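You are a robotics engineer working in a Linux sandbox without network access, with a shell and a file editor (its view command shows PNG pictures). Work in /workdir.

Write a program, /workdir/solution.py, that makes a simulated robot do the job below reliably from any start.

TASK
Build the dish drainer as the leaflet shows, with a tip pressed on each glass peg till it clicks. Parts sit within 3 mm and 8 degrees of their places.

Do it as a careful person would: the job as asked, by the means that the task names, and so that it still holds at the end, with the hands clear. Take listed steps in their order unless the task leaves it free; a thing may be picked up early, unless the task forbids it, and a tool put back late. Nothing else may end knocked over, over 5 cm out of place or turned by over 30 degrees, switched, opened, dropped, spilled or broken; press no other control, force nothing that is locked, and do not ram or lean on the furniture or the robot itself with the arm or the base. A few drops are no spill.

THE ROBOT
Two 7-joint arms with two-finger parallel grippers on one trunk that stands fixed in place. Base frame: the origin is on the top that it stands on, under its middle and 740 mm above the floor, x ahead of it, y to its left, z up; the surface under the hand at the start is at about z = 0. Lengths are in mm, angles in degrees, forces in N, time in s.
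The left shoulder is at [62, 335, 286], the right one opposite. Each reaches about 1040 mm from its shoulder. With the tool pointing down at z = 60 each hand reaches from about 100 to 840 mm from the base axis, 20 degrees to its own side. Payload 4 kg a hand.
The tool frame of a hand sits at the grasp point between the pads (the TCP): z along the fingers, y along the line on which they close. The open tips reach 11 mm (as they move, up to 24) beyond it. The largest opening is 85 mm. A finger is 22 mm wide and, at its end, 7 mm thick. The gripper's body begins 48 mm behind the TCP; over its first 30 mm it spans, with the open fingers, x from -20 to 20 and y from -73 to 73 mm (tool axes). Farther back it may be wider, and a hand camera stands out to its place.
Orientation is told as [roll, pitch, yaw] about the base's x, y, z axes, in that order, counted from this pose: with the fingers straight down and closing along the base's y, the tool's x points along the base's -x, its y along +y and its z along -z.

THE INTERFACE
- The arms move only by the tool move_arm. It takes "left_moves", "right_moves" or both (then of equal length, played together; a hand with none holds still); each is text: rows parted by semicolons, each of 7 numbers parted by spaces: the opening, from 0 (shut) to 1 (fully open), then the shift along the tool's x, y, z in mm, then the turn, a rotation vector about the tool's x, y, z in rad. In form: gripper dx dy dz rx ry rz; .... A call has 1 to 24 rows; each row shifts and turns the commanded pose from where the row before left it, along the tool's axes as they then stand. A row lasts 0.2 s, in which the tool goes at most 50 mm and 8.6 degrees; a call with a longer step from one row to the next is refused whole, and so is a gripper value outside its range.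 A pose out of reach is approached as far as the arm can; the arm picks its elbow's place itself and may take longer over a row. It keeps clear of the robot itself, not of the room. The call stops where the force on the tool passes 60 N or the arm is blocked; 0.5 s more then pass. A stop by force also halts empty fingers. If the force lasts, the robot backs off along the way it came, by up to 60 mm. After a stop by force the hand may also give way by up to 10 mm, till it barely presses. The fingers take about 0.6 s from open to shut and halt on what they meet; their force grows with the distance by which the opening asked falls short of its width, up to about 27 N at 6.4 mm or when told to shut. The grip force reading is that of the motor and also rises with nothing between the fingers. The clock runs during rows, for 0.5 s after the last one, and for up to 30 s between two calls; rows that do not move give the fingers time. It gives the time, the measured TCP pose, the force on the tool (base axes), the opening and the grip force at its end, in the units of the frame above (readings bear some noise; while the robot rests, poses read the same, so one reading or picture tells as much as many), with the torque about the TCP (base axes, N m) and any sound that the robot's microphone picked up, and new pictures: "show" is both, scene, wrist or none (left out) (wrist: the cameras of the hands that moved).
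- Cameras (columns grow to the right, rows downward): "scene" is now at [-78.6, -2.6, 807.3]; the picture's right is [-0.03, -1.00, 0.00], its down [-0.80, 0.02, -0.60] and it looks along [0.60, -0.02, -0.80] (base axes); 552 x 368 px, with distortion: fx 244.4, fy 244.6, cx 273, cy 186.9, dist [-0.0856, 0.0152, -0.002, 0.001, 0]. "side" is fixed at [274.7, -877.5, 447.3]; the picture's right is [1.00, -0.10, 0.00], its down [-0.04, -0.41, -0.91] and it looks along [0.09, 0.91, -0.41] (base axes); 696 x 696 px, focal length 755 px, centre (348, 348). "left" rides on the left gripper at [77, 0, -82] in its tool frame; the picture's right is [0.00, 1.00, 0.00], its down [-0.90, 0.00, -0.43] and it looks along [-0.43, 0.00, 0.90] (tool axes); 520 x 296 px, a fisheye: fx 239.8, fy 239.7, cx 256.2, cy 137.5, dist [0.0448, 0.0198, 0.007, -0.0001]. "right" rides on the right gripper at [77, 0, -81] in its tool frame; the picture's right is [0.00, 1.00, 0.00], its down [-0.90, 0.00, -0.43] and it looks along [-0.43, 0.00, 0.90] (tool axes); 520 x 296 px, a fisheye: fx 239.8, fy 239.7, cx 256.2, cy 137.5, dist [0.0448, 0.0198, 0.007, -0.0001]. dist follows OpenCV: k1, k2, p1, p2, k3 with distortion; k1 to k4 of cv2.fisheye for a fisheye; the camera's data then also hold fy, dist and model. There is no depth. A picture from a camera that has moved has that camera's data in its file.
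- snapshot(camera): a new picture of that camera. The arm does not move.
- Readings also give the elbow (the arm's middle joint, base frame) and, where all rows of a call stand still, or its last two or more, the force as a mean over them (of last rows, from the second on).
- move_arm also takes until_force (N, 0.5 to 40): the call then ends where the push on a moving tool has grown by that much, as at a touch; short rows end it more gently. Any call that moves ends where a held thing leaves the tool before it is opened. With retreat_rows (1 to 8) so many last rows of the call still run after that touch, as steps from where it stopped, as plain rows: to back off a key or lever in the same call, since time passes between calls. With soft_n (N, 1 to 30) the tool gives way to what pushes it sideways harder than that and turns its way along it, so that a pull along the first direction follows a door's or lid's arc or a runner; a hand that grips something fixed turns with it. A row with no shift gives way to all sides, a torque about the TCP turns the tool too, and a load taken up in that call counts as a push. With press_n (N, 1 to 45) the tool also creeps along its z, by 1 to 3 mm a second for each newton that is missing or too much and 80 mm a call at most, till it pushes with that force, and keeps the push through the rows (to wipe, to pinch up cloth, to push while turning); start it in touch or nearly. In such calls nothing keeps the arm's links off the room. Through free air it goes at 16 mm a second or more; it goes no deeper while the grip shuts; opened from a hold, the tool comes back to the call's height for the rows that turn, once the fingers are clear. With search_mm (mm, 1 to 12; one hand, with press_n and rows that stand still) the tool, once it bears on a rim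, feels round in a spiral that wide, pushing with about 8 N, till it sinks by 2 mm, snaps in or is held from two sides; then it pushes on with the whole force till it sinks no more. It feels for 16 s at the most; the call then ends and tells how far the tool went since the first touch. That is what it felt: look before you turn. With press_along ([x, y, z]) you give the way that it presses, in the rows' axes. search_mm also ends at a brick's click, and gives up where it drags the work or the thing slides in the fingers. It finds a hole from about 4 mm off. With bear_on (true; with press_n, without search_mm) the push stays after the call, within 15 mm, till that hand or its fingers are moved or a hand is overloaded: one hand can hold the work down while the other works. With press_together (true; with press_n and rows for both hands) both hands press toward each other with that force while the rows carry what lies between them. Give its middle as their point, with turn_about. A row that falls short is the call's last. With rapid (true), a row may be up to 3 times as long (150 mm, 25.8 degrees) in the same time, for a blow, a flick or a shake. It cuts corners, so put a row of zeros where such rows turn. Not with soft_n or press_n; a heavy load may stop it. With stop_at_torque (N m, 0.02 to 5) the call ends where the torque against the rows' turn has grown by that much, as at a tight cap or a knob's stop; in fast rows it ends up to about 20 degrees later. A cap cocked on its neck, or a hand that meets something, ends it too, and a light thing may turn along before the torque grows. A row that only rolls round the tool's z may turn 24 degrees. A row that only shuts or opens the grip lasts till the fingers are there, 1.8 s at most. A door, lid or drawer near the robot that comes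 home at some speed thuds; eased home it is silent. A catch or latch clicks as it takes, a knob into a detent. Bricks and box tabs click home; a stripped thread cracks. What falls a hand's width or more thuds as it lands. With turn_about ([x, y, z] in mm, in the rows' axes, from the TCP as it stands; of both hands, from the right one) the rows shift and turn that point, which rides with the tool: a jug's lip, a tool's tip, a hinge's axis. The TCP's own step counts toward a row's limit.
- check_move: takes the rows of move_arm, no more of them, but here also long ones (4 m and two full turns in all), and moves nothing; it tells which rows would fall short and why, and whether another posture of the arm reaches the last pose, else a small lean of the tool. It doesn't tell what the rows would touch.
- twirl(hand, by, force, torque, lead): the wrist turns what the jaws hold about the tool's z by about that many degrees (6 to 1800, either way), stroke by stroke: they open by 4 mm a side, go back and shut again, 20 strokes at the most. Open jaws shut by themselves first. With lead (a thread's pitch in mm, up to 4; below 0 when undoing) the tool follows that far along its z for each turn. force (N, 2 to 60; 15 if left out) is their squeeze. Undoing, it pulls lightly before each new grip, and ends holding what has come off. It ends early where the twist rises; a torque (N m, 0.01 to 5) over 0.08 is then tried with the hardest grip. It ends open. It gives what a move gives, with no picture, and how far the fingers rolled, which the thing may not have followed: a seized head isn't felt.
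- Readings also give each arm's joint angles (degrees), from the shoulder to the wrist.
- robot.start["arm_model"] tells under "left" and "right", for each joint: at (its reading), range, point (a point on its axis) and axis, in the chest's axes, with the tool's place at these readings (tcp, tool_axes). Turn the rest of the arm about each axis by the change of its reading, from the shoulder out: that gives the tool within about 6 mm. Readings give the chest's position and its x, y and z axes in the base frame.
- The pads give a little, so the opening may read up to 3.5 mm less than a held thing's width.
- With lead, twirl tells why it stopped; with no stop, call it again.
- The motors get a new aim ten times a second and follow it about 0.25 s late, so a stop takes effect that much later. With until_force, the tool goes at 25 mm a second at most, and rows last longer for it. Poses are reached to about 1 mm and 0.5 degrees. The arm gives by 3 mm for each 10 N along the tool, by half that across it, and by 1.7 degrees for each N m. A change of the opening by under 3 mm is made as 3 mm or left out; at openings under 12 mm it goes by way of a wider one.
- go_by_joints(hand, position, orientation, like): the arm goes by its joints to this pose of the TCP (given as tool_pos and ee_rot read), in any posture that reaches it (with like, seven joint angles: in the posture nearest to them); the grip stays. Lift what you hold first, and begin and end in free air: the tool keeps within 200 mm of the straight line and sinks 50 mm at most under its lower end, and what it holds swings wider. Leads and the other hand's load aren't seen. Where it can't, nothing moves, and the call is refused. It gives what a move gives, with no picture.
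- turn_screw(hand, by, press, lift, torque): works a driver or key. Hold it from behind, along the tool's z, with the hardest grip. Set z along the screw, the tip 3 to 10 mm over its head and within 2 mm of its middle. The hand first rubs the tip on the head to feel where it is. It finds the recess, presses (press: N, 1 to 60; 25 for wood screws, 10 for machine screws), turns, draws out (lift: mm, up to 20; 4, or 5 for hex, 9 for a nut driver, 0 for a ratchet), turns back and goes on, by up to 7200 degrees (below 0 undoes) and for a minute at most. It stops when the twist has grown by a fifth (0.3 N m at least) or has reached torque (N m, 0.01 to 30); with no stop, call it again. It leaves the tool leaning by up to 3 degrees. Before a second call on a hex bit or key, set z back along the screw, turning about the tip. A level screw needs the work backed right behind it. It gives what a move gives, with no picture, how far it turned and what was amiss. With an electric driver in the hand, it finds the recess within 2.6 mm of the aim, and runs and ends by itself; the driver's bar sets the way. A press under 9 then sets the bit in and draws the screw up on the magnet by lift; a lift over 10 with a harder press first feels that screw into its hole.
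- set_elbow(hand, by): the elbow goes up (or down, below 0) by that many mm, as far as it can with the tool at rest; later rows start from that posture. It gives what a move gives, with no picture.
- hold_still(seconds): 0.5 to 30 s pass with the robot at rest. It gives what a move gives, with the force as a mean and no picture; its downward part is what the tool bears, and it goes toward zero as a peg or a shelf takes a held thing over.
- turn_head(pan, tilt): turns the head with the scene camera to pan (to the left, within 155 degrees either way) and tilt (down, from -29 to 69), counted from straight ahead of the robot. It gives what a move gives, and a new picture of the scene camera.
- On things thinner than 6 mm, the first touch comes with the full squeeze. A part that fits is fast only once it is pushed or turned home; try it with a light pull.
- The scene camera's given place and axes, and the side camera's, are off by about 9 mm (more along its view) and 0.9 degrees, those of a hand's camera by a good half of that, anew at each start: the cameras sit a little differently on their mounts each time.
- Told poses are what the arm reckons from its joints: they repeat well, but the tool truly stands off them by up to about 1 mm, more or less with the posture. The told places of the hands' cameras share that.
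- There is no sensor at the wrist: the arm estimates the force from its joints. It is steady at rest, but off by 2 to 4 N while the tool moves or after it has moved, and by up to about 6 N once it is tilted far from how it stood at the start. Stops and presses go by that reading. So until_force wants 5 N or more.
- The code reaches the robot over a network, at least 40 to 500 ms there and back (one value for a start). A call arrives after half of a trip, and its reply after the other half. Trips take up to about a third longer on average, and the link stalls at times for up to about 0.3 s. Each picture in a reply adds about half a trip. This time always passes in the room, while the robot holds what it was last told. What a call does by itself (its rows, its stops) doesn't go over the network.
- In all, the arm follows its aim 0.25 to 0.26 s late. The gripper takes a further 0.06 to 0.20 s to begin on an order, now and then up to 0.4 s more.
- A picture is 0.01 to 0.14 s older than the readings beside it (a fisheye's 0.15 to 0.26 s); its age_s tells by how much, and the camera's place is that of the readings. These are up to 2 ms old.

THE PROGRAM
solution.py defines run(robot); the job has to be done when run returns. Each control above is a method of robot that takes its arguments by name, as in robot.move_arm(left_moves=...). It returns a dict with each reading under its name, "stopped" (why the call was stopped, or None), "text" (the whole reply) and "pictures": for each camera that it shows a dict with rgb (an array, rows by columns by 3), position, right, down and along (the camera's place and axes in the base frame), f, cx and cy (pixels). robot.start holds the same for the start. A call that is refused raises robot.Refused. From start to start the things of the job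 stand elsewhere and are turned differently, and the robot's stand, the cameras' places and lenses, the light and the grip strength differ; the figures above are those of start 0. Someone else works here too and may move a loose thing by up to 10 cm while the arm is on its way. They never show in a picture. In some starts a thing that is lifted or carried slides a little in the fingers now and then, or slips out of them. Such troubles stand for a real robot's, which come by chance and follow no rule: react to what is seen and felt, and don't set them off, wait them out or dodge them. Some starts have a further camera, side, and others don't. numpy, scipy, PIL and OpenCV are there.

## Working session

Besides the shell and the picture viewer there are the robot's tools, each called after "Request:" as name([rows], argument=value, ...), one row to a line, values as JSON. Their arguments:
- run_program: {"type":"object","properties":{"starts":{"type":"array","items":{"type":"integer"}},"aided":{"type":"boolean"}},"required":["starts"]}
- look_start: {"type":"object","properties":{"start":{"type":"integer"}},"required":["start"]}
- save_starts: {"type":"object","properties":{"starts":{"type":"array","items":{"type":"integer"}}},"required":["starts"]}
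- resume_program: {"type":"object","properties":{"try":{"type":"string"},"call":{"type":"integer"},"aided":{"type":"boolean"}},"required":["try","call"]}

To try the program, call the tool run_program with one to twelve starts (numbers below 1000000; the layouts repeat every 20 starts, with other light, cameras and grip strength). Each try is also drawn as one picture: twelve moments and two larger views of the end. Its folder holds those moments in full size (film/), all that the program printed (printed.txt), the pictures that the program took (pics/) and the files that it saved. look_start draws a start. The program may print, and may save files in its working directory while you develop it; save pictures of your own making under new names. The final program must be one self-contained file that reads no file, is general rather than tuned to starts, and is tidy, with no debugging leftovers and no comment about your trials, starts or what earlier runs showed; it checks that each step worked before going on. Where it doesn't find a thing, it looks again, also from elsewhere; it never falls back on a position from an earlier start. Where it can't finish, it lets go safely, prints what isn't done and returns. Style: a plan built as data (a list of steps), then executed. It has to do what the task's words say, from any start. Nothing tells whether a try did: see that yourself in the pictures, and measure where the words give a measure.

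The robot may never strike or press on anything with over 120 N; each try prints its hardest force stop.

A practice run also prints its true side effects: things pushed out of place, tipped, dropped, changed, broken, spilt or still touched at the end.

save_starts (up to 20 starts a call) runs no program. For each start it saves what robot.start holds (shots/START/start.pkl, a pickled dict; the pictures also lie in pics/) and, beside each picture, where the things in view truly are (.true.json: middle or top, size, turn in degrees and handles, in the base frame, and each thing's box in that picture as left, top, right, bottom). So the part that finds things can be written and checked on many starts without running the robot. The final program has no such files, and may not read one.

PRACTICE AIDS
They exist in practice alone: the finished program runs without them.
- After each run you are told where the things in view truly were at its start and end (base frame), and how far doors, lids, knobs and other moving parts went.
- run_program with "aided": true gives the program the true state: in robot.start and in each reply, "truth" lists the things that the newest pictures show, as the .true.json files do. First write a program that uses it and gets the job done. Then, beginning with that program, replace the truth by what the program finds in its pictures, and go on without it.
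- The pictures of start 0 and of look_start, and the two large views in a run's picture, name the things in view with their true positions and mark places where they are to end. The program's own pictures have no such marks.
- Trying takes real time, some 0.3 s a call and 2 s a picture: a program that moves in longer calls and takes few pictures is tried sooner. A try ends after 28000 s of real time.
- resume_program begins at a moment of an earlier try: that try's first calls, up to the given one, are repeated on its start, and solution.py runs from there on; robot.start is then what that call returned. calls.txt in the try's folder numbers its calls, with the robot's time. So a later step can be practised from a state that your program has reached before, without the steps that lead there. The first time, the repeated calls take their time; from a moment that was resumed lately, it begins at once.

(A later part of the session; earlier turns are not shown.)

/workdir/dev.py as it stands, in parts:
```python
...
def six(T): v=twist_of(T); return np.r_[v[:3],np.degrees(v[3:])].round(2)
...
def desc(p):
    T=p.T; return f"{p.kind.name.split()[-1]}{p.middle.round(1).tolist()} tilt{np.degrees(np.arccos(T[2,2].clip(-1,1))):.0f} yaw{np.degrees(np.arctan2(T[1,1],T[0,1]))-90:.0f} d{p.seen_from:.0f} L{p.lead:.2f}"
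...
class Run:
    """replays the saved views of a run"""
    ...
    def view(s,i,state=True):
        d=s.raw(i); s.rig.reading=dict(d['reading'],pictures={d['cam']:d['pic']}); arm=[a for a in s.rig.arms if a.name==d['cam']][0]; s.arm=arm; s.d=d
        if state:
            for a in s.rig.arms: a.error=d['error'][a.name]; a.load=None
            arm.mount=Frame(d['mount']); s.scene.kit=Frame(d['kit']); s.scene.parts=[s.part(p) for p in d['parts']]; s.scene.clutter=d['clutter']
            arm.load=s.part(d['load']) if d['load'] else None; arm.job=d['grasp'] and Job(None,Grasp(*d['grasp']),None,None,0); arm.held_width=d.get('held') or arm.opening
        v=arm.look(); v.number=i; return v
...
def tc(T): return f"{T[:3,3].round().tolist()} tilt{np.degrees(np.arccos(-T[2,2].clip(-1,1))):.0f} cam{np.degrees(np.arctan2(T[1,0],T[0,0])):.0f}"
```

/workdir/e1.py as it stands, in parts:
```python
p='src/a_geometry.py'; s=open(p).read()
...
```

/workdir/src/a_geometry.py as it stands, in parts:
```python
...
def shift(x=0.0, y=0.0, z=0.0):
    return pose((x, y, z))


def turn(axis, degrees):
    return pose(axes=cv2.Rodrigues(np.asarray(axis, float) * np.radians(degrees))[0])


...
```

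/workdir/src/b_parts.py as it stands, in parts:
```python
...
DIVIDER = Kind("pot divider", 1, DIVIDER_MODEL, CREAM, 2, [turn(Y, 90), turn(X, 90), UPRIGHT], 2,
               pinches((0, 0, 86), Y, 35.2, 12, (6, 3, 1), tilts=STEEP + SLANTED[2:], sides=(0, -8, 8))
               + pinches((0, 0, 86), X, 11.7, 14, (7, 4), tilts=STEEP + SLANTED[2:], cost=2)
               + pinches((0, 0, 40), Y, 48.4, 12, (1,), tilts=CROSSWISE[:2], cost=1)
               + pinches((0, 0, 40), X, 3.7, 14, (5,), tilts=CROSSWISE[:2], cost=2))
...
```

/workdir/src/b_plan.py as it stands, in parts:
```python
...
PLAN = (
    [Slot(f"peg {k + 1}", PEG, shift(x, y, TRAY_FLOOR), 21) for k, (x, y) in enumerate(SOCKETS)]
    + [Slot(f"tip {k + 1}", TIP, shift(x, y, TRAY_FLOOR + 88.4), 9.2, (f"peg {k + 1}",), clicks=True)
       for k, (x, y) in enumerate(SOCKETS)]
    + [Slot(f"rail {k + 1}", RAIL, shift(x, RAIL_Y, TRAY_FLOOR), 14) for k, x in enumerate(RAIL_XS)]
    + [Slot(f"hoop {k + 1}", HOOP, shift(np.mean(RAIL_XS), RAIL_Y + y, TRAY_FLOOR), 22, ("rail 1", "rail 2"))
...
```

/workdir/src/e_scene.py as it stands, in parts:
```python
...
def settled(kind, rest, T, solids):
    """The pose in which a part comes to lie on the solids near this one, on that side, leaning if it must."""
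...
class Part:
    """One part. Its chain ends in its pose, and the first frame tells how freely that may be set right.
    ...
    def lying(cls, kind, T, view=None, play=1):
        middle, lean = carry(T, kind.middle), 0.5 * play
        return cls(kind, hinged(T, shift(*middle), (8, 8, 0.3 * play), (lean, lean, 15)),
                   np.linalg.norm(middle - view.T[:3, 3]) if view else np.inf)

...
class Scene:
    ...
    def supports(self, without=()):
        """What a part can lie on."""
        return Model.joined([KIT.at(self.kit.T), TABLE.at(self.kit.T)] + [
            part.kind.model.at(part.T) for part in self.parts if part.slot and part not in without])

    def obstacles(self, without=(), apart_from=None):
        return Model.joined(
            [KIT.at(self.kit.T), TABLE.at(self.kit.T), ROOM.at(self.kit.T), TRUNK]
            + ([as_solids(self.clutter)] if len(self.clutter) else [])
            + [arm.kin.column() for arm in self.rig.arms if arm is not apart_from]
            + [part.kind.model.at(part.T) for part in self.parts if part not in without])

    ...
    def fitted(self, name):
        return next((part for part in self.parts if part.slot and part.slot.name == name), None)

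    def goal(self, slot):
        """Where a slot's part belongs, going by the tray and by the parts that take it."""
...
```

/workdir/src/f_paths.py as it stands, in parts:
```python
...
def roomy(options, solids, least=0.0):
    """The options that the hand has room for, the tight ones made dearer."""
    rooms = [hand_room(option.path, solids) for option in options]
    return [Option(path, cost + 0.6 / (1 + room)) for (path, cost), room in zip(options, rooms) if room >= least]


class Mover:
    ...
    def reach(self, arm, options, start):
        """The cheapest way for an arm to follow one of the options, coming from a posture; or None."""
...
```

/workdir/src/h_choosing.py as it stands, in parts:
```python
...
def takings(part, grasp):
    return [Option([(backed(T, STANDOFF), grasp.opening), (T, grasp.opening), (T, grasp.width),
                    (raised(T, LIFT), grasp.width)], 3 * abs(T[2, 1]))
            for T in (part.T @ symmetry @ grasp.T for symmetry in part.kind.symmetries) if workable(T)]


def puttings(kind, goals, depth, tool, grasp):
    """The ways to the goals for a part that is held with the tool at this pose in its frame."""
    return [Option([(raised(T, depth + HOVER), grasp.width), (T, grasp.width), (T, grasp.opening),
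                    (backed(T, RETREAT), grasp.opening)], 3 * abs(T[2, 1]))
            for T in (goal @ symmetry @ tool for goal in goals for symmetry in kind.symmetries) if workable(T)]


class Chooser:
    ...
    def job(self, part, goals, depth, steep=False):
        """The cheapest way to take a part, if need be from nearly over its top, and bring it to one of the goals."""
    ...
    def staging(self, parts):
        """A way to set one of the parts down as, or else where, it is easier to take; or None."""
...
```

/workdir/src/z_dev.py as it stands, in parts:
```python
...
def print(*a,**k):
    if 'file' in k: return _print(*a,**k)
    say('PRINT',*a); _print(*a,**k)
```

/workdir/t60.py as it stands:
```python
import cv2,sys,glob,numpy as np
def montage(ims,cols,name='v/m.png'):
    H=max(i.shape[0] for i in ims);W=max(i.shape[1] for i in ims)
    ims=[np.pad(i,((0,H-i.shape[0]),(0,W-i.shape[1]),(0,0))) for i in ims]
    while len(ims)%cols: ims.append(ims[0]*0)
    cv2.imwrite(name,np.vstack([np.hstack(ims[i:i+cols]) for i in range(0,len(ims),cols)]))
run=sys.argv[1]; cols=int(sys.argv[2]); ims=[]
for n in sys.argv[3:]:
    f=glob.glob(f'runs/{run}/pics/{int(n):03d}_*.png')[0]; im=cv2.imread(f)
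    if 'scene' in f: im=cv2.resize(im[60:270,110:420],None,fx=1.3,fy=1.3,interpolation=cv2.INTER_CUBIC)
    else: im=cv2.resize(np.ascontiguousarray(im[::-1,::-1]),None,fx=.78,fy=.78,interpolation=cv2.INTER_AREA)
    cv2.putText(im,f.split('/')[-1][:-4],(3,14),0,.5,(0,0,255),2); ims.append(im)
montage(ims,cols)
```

View /workdir/v/m.png

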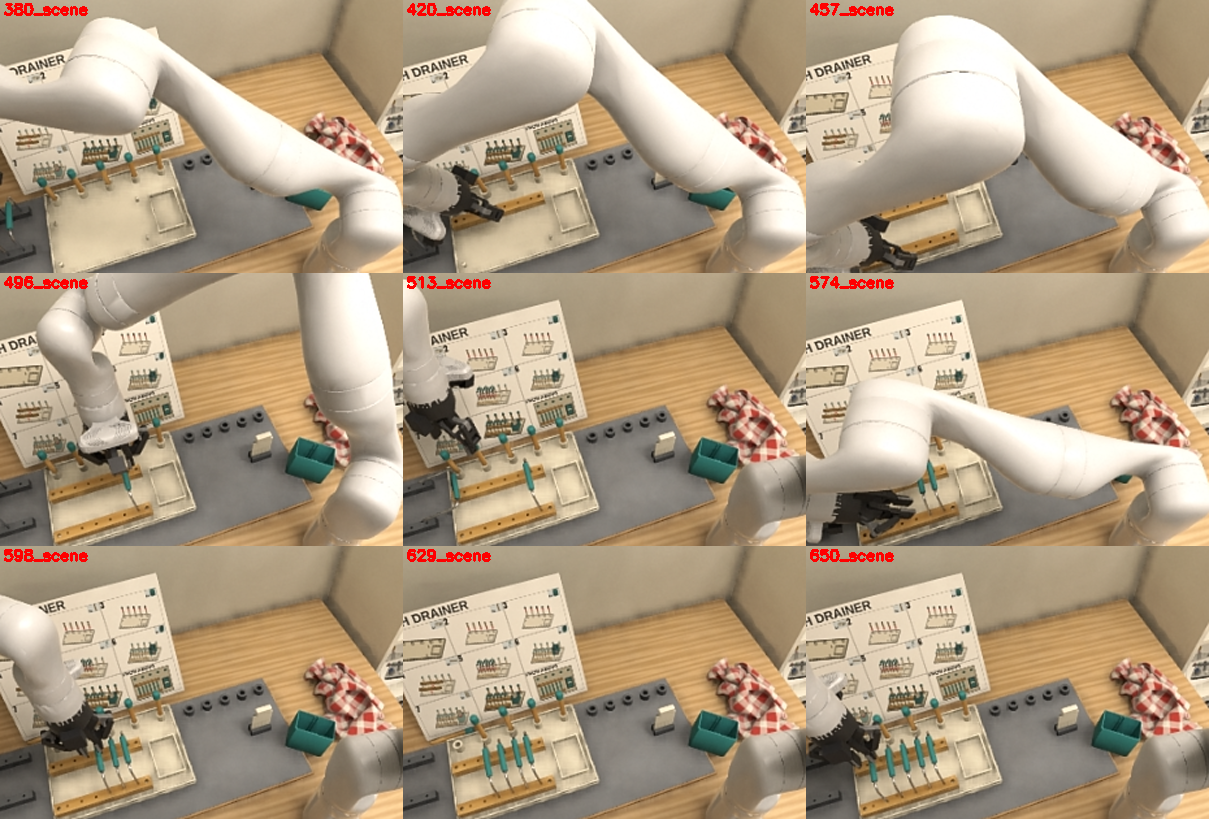

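```bash
cd /workdir && python3 t60.py 023_start427 3 501 510 512 519 528 530 573 580 588; sed -n 470,500p runs/023_start427/calls.txt | tr '\n' ';'
```

```text
470 966.6 s go_by_joints;471 967.7 s move_arm;472 975.0 s go_by_joints;473 976.1 s move_arm;474 985.7 s turn_head;475 990.6 s move_arm;476 993.3 s go_by_joints;477 996.3 s go_by_joints;478 998.7 s go_by_joints;479 1000.0 s move_arm;480 1001.1 s move_arm;481 1005.3 s move_arm;482 1007.6 s move_arm;483 1009.0 s move_arm;484 1010.9 s move_arm;485 1013.9 s move_arm;486 1017.0 s go_by_joints;487 1020.3 s go_by_joints;488 1021.4 s move_arm;489 1022.5 s move_arm;490 1026.9 s move_arm;491 1028.0 s move_arm;492 1030.1 s move_arm;493 1032.7 s move_arm;494 1033.8 s move_arm;495 1034.9 s move_arm;496 1037.3 s move_arm;497 1039.3 s move_arm;498 1040.4 s move_arm;499 1041.5 s move_arm;500 1044.2 s move_arm;
```

View /workdir/v/m.png

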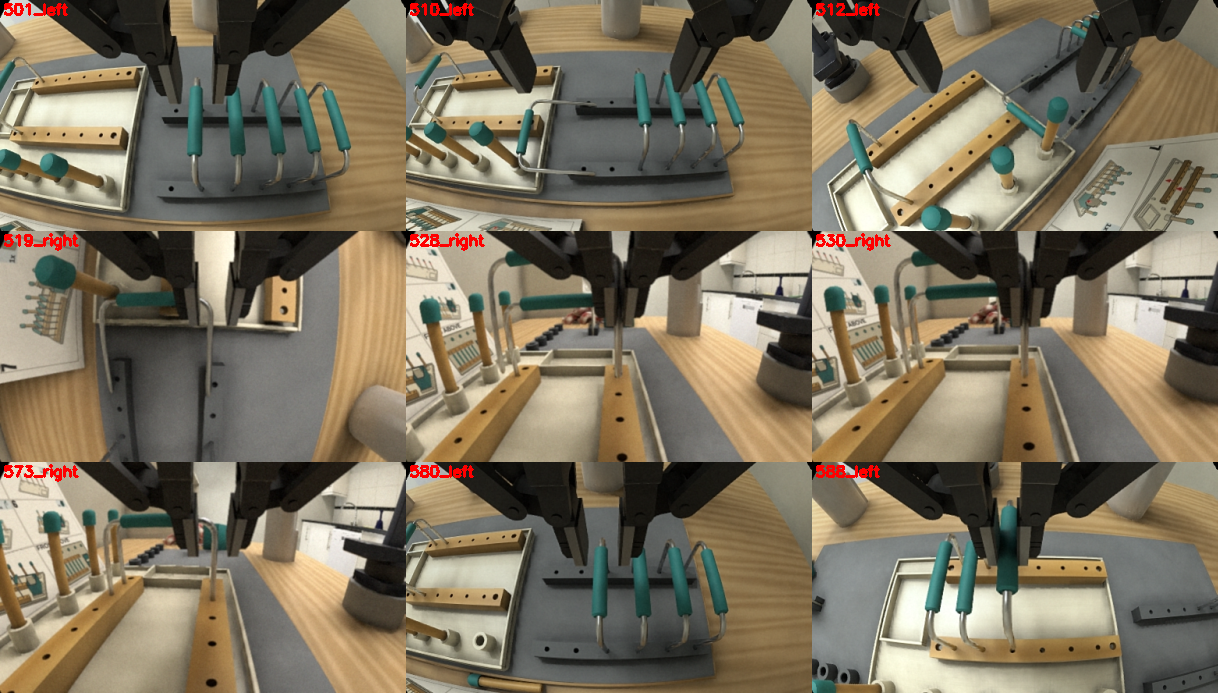

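```bash
cd /workdir && export OMP_NUM_THREADS=1 OPENBLAS_NUM_THREADS=1 && sed -n '/def lay(/,$p' src/e_scene.py | head -60; sed -n '/def note_clutter/,/^    def /p' src/e_scene.py | head -40; grep -n "DIVIDER_MODEL" -A4 src/b_models.py | head -12; grep -n "def finger_end" -B1 -A28 src/b_models.py
cat > t61.py <<'EOF'
from dev import *
R=Run('021_start200'); v=R.view(R.n-1); sc=R.scene; mv=R.mover; ch=Chooser(R.rig,sc,mv)
for a in R.rig.arms: a.steady=a.told
print(len(sc.parts),len(sc.clutter))
d=sc.fitted('divider'); sc.parts.remove(d); slot=PLAN[-1]
for xy,yaw in [((186,83),0),((186,83),90),((186,83),180),((186,83),270),((190,130),45),((200,-200),20),((380,-300),200)]:
    T=settled(DIVIDER,DIVIDER.rests[0],shift(*xy,10)@turn(Z,yaw)@DIVIDER.rests[0],sc.supports()); p=Part.lying(DIVIDER,T); sc.parts.append(p); t=time.time()
    j=ch.job(p,[sc.goal(slot)],slot.depth); print(desc(p),'top dir',T[:3,2].round(1),j and ([g is j.grasp for g in DIVIDER.grasps].index(True),j.pick.arm.name,round(j.cost,1),j.grasp.width,tc(j.pick.path[1][0]),tc(j.place.path[1][0])),round(time.time()-t,1))
    if not j:
        ch.staged=[]; j=ch.staging([p]); print('   staging',j and (tc(j.pick.path[1][0]),tc(j.place.path[1][0])),round(time.time()-t,1))
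    sc.parts.remove(p)
EOF
python3 t61.py
```

```text
    def lay(self, kind, rest, T, view, supports):
        """A part fitted to a view as it lies on the supports, and which of its edges are confirmed."""
        for reaches in ((6, 4), (2,)):
            part = Part.lying(kind, settled(kind, rest, T, supports), view)
            hits, T = self.refine(part, [view], reaches)[0].confirmed(), part.T
        return part, hits

    def prop(self, kind, T, view, supports):
        """The same for a part that may lean and stand at any height, but not inside the supports."""
        part = Part.lying(kind, T, view, play=12)
        self.refine(part, [view], (8, 5, 3, 2))
        sunk = max(-supports.clearance(carry(part.T, kind.hull)).min(), 0)
        part = Part.lying(kind, shift(*sunk * unit(view.T[:3, 3] - part.middle)) @ part.T, view, play=2)
        return part, self.refine(part, [view], (2,))[0].confirmed()

    def swung(self, T, view, supports):
        """A hoop's colour tells only where its sleeve is. These are the likeliest poses of its legs about that."""
        level = pose(carry(T, (0, 0, HOOP_BAR)), axes_along(Z, T[:3, 0]))
        sleeves = [Frame(level @ turn(Y, tilt), 20, (0.1, 20, 20)) for tilt in (0, 22, -22)]
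        shares = [agreement(fit([self.sight(view, [Body(SLEEVE, [sleeve])])], [sleeve], (10, 6, 3, 2), 2.0), 0.6)
                  for sleeve in sleeves]
        if max(shares) < 0.6:
            return []
        poses = [sleeves[np.argmax(shares)].T @ turn(X, roll) @ shift(z=-HOOP_BAR) for roll in range(0, 360, 8)]
        parts = [Part.lying(HOOP, T, play=6) for T in poses if supports.clearance(carry(T, HOOP.hull)).min() > -8]
        parts.sort(key=lambda part: -tally(self.refine(part, [view], (5,))[0].confirmed(1.5)))
        return [part.T for part in parts[:2]]

    def note_clutter(self, ground):
        """Things that are no part of the kit, told by their red, become obstacles."""
        row, column = np.nonzero(ground.shrunk(ground.evidence(RED) > 0, 3))
        if len(row):
            spots = ground.view.on_level(np.column_stack([column, row]), 16)
            self.clutter = balls_round(thinned(np.vstack([self.clutter[:, :3], spots]), 25), 20)


class Ground:
    """What a view shows where it should show the bare tray, board or table, or at least nothing teal."""

    def __init__(self, view, scene):
        self.view = view
        pixels = np.stack(np.meshgrid(*(np.arange(1, n + 2, 3) for n in view.size)), -1)
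        distance, index, _ = scene.cast(view.T[:3, 3], view.rays(pixels).reshape(-1, 3))
        self.distance, index = (cv2.resize(np.float32(layer.reshape(pixels.shape[:2])), None, fx=3, fy=3,
                                           interpolation=cv2.INTER_NEAREST)[:view.size[1], :view.size[0]]
                                for layer in (distance, index))
        tray, kit = len(TRAY.kind), len(KIT.kind)
        red, green, _ = scene.colour[np.int32(index)].transpose(2, 0, 1)
        self.open = self.shrunk((index >= 0) & (red > np.maximum(green - 10, 40)), 5) & (self.distance < IN_SIGHT)
        self.bare = self.shrunk(index <= kit, 5) & self.open
        self.tray, self.rim = (~self.shrunk(~where, 5) for where in ((index >= 0) & (index < tray), index == tray))
        self.mat, self.table = index == tray + 1, ~self.shrunk(index != kit, 5)
        self.red, self.green, self.blue = np.log(view.smooth + 6).transpose(2, 0, 1)

    @staticmethod
    def shrunk(mask, size):
        return cv2.erode(np.uint8(mask), np.ones((size, size))) > 0

    @staticmethod
    def excess(values, where, usual, spread):
    def note_clutter(self, ground):
        """Things that are no part of the kit, told by their red, become obstacles."""
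        row, column = np.nonzero(ground.shrunk(ground.evidence(RED) > 0, 3))
        if len(row):
            spots = ground.view.on_level(np.column_stack([column, row]), 16)
            self.clutter = balls_round(thinned(np.vstack([self.clutter[:, :3], spots]), 25), 20)


class Ground:
    """What a view shows where it should show the bare tray, board or table, or at least nothing teal."""

    def __init__(self, view, scene):
102:DIVIDER_MODEL = Model.of([box((-5.85, 5.85), (-17.6, 17.6), (76, 94), CREAM),
103-                          box((-1.85, 1.85), (-24.2, 24.2), (0, 76), CREAM)])
47-
48:def finger_end(opening):
49-    """How far the fingers reach beyond the TCP at this opening."""
50-    return 24.0 - 57.15 + np.sqrt(57.15 ** 2 - (opening / 2 - 5.3) ** 2)
51-
52-
53-def finger_model(opening):
54-    """The two pads as the hand's camera sees them."""
55-    end, y = finger_end(opening), opening / 2
56-    return Model.of([box((-10.8, 8.7), (s * y, s * (y + 7.6)), (end - 37, end), BLACK) for s in (-1, 1)])
57-
58-
59-def hand_mask(opening):
60-    """What else of the hand hides things from a camera."""
61-    end, y = finger_end(opening), opening / 2
62-    return Model.of([box((-21, 21), (-62, 62), (-140, -52), UNKNOWN)]
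63-                    + [box((-8, 8), (s * (y + 7), s * (y + 16)), (end - 45, end - 7), UNKNOWN) for s in (-1, 1)]
64-                    + [box((-21, 21), (s * max(y - 6, 4), s * (y + 42)), (-60, end - 39), UNKNOWN) for s in (-1, 1)])
65-
66-
67-def hand_balls(opening):
68-    """The hand as rows of x, y, z, radius in the tool's frame: the fingers, and the rest."""
69-    end, y = finger_end(opening), opening / 2
70-    finger = ([(x, y + 3.6, end - z, 3.6) for x in (-7.4, 0, 7.4) for z in (3.6, 10, 18, 26, 34)]
71-              + [(x, y + out, end, 0) for x in (-11, 11) for out in (0, 7.2)]
72-              + [(0, y + 7, end - 11, 5), (0, y + 8, end - 19, 6), (0, y + 9, end - 28, 6.5)])
73-    link = ([(x, y + 13, end - 47, 11) for x in (-7, 7)]
74-            + [(0, y + 22, end - 52, 12), (0, 21 + 0.6 * y, -58, 19), (0, 36 + 0.5 * y, -62, 16),
75-               (0, 49 + 0.12 * y, -66 - 0.5 * y, 14), (0, 30, -92, 20)])
76-    body = ([(0, 0, -68, 20), (0, 0, -105, 40), (0, 0, -140, 41), (0, 0, -180, 42), (0, 0, -220, 44), (0, 0, -260, 46),
20 37
divider[186.0, 83.0, 11.6] tilt79 yaw-0 dinf L0.00 top dir [1.  0.  0.2] None 0.1
   staging ('[175.0, 83.0, 30.0] tilt11 cam-180', '[166.0, 60.0, 26.0] tilt0 cam90') 3.0
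divider[186.0, 83.0, 4.8] tilt87 yaw-270 dinf L0.00 top dir [0.  1.  0.1] None 0.1
   staging None 5.4
divider[186.0, 83.0, 10.7] tilt95 yaw-180 dinf L0.00 top dir [-1.  -0.  -0.1] None 0.0
   staging ('[191.0, 83.0, 31.0] tilt5 cam-180', '[286.0, 225.0, 37.0] tilt0 cam90') 2.8
divider[186.0, 83.0, 4.8] tilt87 yaw-90 dinf L0.00 top dir [ 0.  -1.   0.1] None 0.1
   staging None 5.0
divider[190.0, 130.0, 11.6] tilt79 yaw45 dinf L0.00 top dir [0.7 0.7 0.2] (51, 'left', np.float64(3.2), 35.2, '[225.0, 165.0, 40.0] tilt49 cam45', '[337.0, -101.0, 126.0] tilt30 cam0') 1.1
divider[200.0, -200.0, 11.7] tilt79 yaw20 dinf L0.00 top dir [0.9 0.3 0.2] (72, 'left', np.float64(3.3), 35.2, '[244.0, -184.0, 39.0] tilt24 cam-160', '[337.0, -101.0, 124.0] tilt55 cam-180') 0.3
divider[380.0, -300.0, 28.3] tilt72 yaw-160 dinf L0.00 top dir [-0.9 -0.3  0.3] (56, 'left', np.float64(3.3), 35.2, '[336.0, -316.0, 60.0] tilt27 cam20', '[340.0, -101.0, 127.0] tilt45 cam-180') 1.7
```

```bash
cd /workdir && python3 - <<'EOF'
import glob,json,re
L=[l.split() for l in open('runs/023_start400/calls.txt')]
print(len(L))
fs=sorted(glob.glob('runs/023_start400/pics/*.json'),key=lambda f:int(f.split('/')[-1].split('_')[0]))
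out=[]
for f in fs:
    n=f.split('/')[-1][:-5]; k=int(n.split('_')[0])
    if k>830 and 'scene' not in n:
        d=json.load(open(f)); p=d['position']
        if p[2]<150: out.append(f"{n}{[int(x) for x in p]}")
print(' '.join(out))
print([ (l[0],l[1]) for l in L[::100]])
print(fs[-1])
EOF
```

```text
1828
888_left[114, -190, 79] 896_left[164, -48, 45] 905_left[166, -23, 141] 909_left[261, 16, 139] 928_left[166, -79, 68] 937_left[166, -78, 45] 961_right[71, 177, 138] 965_right[167, 216, 137] 977_left[165, -109, 64] 986_left[165, -48, 44] 995_left[168, -22, 140] 1006_right[261, 207, 138] 1010_right[33, 112, 136] 1014_right[168, 247, 137] 1027_left[168, -75, 70] 1035_left[167, -78, 45] 1044_left[263, -15, 139] 1055_right[261, 175, 138] 1063_right[264, -15, 136] 1075_left[169, -110, 68] 1084_left[168, -48, 44] 1099_right[170, 249, 138] 1106_left[171, -75, 70] 1215_left[162, -79, 69] 1223_left[168, -78, 44] 1238_right[70, 176, 138] 1242_right[260, 176, 138] 1246_right[266, -10, 137] 1262_left[174, -105, 69] 1270_left[168, -48, 44] 1279_left[170, -23, 137] 1283_left[266, 16, 138] 1305_left[272, 19, 137] 1311_left[170, -75, 72] 1319_left[171, -78, 43] 1328_left[171, -52, 139] 1548_left[174, -107, 67] 1613_right[174, 174, 145] 1623_right[267, 178, 137] 1631_right[49, 81, 136] 1639_right[279, 177, 136] 1798_left[190, -51, 136] 1845_right[280, 177, 137] 1861_right[280, 178, 136] 1877_right[280, 177, 136]
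[('1', '1.2'), ('101', '234.6'), ('201', '407.6'), ('301', '626.3'), ('401', '914.9'), ('501', '1170.9'), ('601', '1413.7'), ('701', '1607.1'), ('801', '1792.5'), ('901', '2014.5'), ('1001', '2245.5'), ('1101', '2532.1'), ('1201', '2862.9'), ('1301', '3127.2'), ('1401', '3453.2'), ('1501', '3767.0'), ('1601', '4045.5'), ('1701', '4356.9'), ('1801', '4664.8')]
runs/023_start400/pics/1896_right.json
```

```bash
cd /workdir && export OMP_NUM_THREADS=1 OPENBLAS_NUM_THREADS=1 && sed -n 1,46p src/b_models.py; cat > t62.py <<'EOF'
from dev import *
R=Run('021_start200'); v=R.view(R.n-1); sc=R.scene; mv=R.mover; ch=Chooser(R.rig,sc,mv)
for a in R.rig.arms: a.steady=a.told
d=sc.fitted('divider'); sc.parts.remove(d); slot=PLAN[-1]; goal=sc.goal(slot); print(six(sc.kit.T),[a.kin.foot for a in R.rig.arms])
sol=sc.obstacles()
def gd(g): return f"w{g.width} tilt{np.degrees(np.arctan2(g.T[0,2]+g.T[1,2],-g.T[2,2])):.0f}"
ok={}
for g in DIVIDER.grasps:
    puts=roomy(puttings(DIVIDER,[goal],slot.depth,g.T,g),sol)
    ok.setdefault(gd(g),[]).append(''.join(a.name[0] for a in R.rig.arms if mv.reach(a,puts,a.joints)) or ('-' if puts else 'x'))
for k,x in ok.items(): print(k,x)
for xy,yaw in [((166,60),90),((166,60),270),((140,83),270),((140,83),90),((356,-300),90),((356,-300),270),((300,300),90),((300,300),270),((300,300),0),((300,300),180)]:
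    T=settled(DIVIDER,DIVIDER.rests[0],shift(*xy,10)@turn(Z,yaw)@DIVIDER.rests[0],sc.supports()); p=Part.lying(DIVIDER,T); out={}
    for g in DIVIDER.grasps:
        t=takings(p,g)
        if t:
            r=roomy(t,sol); out.setdefault(gd(g),[]).append(''.join(a.name[0] for a in R.rig.arms if mv.reach(a,r,a.joints)) or ('-' if r else 'x'))
    j=ch.job(p,[goal],slot.depth)
    print(desc(p),bool(j),{k:''.join(sorted(set(''.join(x)))) for k,x in out.items()})
EOF
python3 t62.py; python3 t60.py 023_start400 3 876 888 896 905 928 937 1548 1613 1896
```

```text
# ---------------------------------------------------------------- the kit, the room and the hands

CREAM, MAT, SLATE, WOOD = (222, 220, 208), (116, 119, 131), (72, 72, 78), (178, 140, 96)
TEAL, DEEP_TEAL, BAMBOO, STEEL = (42, 138, 134), (22, 78, 78), (205, 155, 80), (150, 145, 140)
HOLE, SHADE, BLACK, RED = (45, 38, 30), (95, 94, 86), (32, 31, 30), (170, 50, 45)
UNKNOWN = (np.nan,) * 3

# The kit's frame lies on the table under the tray's middle, x toward the leaflet.
MAT_TOP, TRAY_FLOOR, SOCKET_TOP, PIN_TOP, FENCE_TOP = 11.0, 21.0, 42.0, 35.0, 34.4
BOARD_X, BOARD_Y, TRAY_X, TRAY_Y = (-174, 118), (-418, 418), 108, 156
SOCKETS = [(78, 64 * k) for k in (2, 1, 0, -1, -2)]
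RAIL_XS, RAIL_Y, PIN_SPAN = (20, -80), 42, 96
POT_XY = (-30, -112)
HOOP_HOLES = [31 * (k - 2.5) for k in range(6)]
PEG_STANDS = [(77.5, -200 - 47 * k) for k in range(5)]
HOOP_STANDS = [(29.5, 212 + 34 * k) for k in range(6)]
DIVIDER_STAND = (-27.5, -345)

UNFENCED_TRAY = Model.of(
    [box((-TRAY_X, TRAY_X), (-TRAY_Y, TRAY_Y), (MAT_TOP, TRAY_FLOOR), CREAM)]
    + fence(0, 0, TRAY_X, TRAY_Y, 3.7, (TRAY_FLOOR, 28.3), CREAM)
    + [post(x, y, (TRAY_FLOOR, SOCKET_TOP), 10.7, CREAM) for x, y in SOCKETS]
    + [mouth((x, y, SOCKET_TOP), Z, 6.1, SHADE) for x, y in SOCKETS]
    + [post(x, RAIL_Y + s * PIN_SPAN, (TRAY_FLOOR, PIN_TOP), 3.7, CREAM) for x in RAIL_XS for s in (-1, 1)])
TRAY = Model.joined([UNFENCED_TRAY, Model.of(fence(*POT_XY, 48.85, 31.85, 3.2, (TRAY_FLOOR, FENCE_TOP), CREAM))])
BOARD = Model.of(
    [box(BOARD_X, BOARD_Y, (0, MAT_TOP - 1), WOOD),
     box(np.add(BOARD_X, (2, -2)), np.add(BOARD_Y, (2, -2)), (MAT_TOP - 1, MAT_TOP), MAT)]
    + [post(x, y, (MAT_TOP, 29), 12.6, SLATE) for x, y in PEG_STANDS]
    + [box((x - 9, x + 9), (194, 402), (MAT_TOP, 31), SLATE) for x in (-20.5, 79.5)]
    + [box(DIVIDER_STAND[0] + s * np.array([2.4, 12]), DIVIDER_STAND[1] + np.array([-25.6, 25.6]), (MAT_TOP, 31), SLATE)
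       for s in (-1, 1)])
KIT = Model.joined([TRAY, BOARD])
TABLE_X, TABLE_Y = (-430, 360), (-720, 720)
TABLE = Model.of([box(TABLE_X, TABLE_Y, (-40, 0), WOOD)])
ROOM = Model.joined([
    Model.of([box((365, 600), (-1500, 1500), (-40, 1500), UNKNOWN),
              box((-1500, 600), (725, 900), (-40, 1500), UNKNOWN),
              box((-50, 600), (-1500, -740), (-40, 700), UNKNOWN),
              box((325, 400), (-218, 218), (0, 245), UNKNOWN), box((200, 330), (-218, 218), (0, 55), UNKNOWN)]),
    Model.of([box((0, 318), (-218, 218), (-12, 0), UNKNOWN)]).at(shift(149) @ turn(Y, -54))])
TRUNK = Model.of([post(0, 0, (0, 85), 50, UNKNOWN), box((-90, 72), (-28, 28), (60, 114), UNKNOWN),
                  rod((0, 0, 100), (-130, 0, 700), 25, UNKNOWN), ball((-110, 0, 790), (70, 70, 70), UNKNOWN)])

FULL_OPENING = 85.0

[385.86  10.22   0.5   -0.02   0.01  -0.08] [array([ 59.77, 330.12,   0.  ]), array([  60.03, -329.88,    0.  ])]
w35.2 tilt0 ['lr', 'lr', 'lr', 'lr', 'lr', 'lr', 'lr', 'lr', 'lr']
w35.2 tilt-15 ['lr', 'lr', 'lr', 'lr', 'lr', 'lr', 'lr', 'lr', 'lr']
w35.2 tilt15 ['lr', 'lr', 'lr', 'lr', 'lr', 'lr', 'lr', 'lr', 'lr']
w35.2 tilt-30 ['lr', 'x', 'lr', 'lr', 'lr', 'lr', 'lr', 'lr', 'lr']
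w35.2 tilt30 ['lr', 'lr', 'x', 'lr', 'lr', 'lr', 'lr', 'lr', 'lr']
w35.2 tilt-45 ['lr', 'x', 'lr', 'lr', 'lr', 'x', 'lr', 'x', 'lr']
w35.2 tilt45 ['lr', 'l', 'x', 'lr', 'lr', 'l', 'x', 'lr', 'x']
w35.2 tilt-55 ['x', 'x', 'l', 'l', 'l', 'x', 'l', 'x', 'l']
w35.2 tilt55 ['x', 'l', 'x', 'lr', 'lr', 'lr', 'x', 'lr', 'x']
w11.7 tilt0 ['lr', 'lr']
w48.4 tilt-90 ['x']
w48.4 tilt90 ['x']
w11.7 tilt15 ['lr', 'lr']
w11.7 tilt-15 ['lr', 'lr']
w11.7 tilt30 ['lr', 'lr']
w11.7 tilt-30 ['lr', 'lr']
w11.7 tilt45 ['lr', 'lr']
w11.7 tilt-45 ['r', 'r']
w11.7 tilt55 ['r', 'lr']
w11.7 tilt-55 ['r', 'r']
w3.7 tilt90 ['x']
w3.7 tilt-90 ['x']
divider[166.0, 60.0, 4.8] tilt87 yaw-270 dinf L0.00 False {'w35.2 tilt-30': 'x', 'w35.2 tilt30': 'x', 'w35.2 tilt-45': 'x', 'w35.2 tilt45': 'x', 'w35.2 tilt-55': '-x', 'w35.2 tilt55': '-x', 'w48.4 tilt-90': 'lr', 'w48.4 tilt90': 'lr'}
divider[166.0, 60.0, 4.8] tilt87 yaw-90 dinf L0.00 False {'w35.2 tilt-30': 'x', 'w35.2 tilt30': '-x', 'w35.2 tilt-45': 'lx', 'w35.2 tilt45': 'lx', 'w35.2 tilt-55': 'lx', 'w35.2 tilt55': 'lx', 'w48.4 tilt-90': 'lr', 'w48.4 tilt90': 'lr'}
divider[140.0, 83.0, 4.8] tilt87 yaw-90 dinf L0.00 False {'w35.2 tilt-30': 'x', 'w35.2 tilt30': '-x', 'w35.2 tilt-45': 'x', 'w35.2 tilt45': 'x', 'w35.2 tilt-55': 'x', 'w35.2 tilt55': 'x', 'w48.4 tilt-90': 'r', 'w48.4 tilt90': 'r'}
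divider[140.0, 83.0, 4.8] tilt87 yaw-270 dinf L0.00 False {'w35.2 tilt-30': 'x', 'w35.2 tilt30': 'x', 'w35.2 tilt-45': 'x', 'w35.2 tilt45': 'x', 'w35.2 tilt-55': 'x', 'w35.2 tilt55': 'x', 'w48.4 tilt-90': 'lr', 'w48.4 tilt90': 'lr'}
divider[356.0, -300.0, 25.5] tilt100 yaw90 dinf L0.00 False {'w35.2 tilt-45': 'x', 'w35.2 tilt45': 'x', 'w35.2 tilt-55': 'x', 'w35.2 tilt55': 'x', 'w48.4 tilt-90': 'lr', 'w48.4 tilt90': 'lr'}
divider[356.0, -300.0, 28.8] tilt73 yaw-90 dinf L0.00 True {'w35.2 tilt-15': 'x', 'w35.2 tilt15': '-r', 'w35.2 tilt-30': 'r', 'w35.2 tilt30': 'r', 'w35.2 tilt-45': 'r', 'w35.2 tilt45': 'r', 'w35.2 tilt-55': 'r', 'w35.2 tilt55': 'r', 'w48.4 tilt-90': 'lr', 'w48.4 tilt90': 'lr'}
divider[300.0, 300.0, 15.7] tilt87 yaw-270 dinf L0.00 False {'w35.2 tilt-30': 'x', 'w35.2 tilt30': '-x', 'w35.2 tilt-45': 'lx', 'w35.2 tilt45': 'lx', 'w35.2 tilt-55': 'lx', 'w35.2 tilt55': 'lx', 'w48.4 tilt-90': 'r', 'w48.4 tilt90': 'r'}
divider[300.0, 300.0, 15.7] tilt87 yaw-90 dinf L0.00 False {'w35.2 tilt-30': 'x', 'w35.2 tilt30': 'x', 'w35.2 tilt-45': 'x', 'w35.2 tilt45': 'x', 'w35.2 tilt-55': 'x', 'w35.2 tilt55': 'lrx', 'w48.4 tilt-90': 'r', 'w48.4 tilt90': 'r'}
divider[300.0, 300.0, 15.7] tilt87 yaw-0 dinf L0.00 False {'w35.2 tilt-30': 'x', 'w35.2 tilt30': 'x', 'w35.2 tilt-45': 'x', 'w35.2 tilt45': 'lx', 'w35.2 tilt-55': 'lx', 'w35.2 tilt55': 'lx', 'w48.4 tilt-90': 'r', 'w48.4 tilt90': 'r'}
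divider[300.0, 300.0, 15.7] tilt87 yaw-180 dinf L0.00 False {'w35.2 tilt-30': 'x', 'w35.2 tilt30': 'x', 'w35.2 tilt-45': 'x', 'w35.2 tilt45': 'x', 'w35.2 tilt-55': 'x', 'w35.2 tilt55': 'x', 'w48.4 tilt-90': 'lr', 'w48.4 tilt90': 'lr'}Traceback (most recent call last):
  File "/workdir/t60.py", line 9, in <module>
    f=glob.glob(f'runs/{run}/pics/{int(n):03d}_*.png')[0]; im=cv2.imread(f)
      ~~~~~~~~~~~~~~~~~~~~~~~~~~~~~~~~~~~~~~~~~~~~~~~~^^^
IndexError: list index out of range
```

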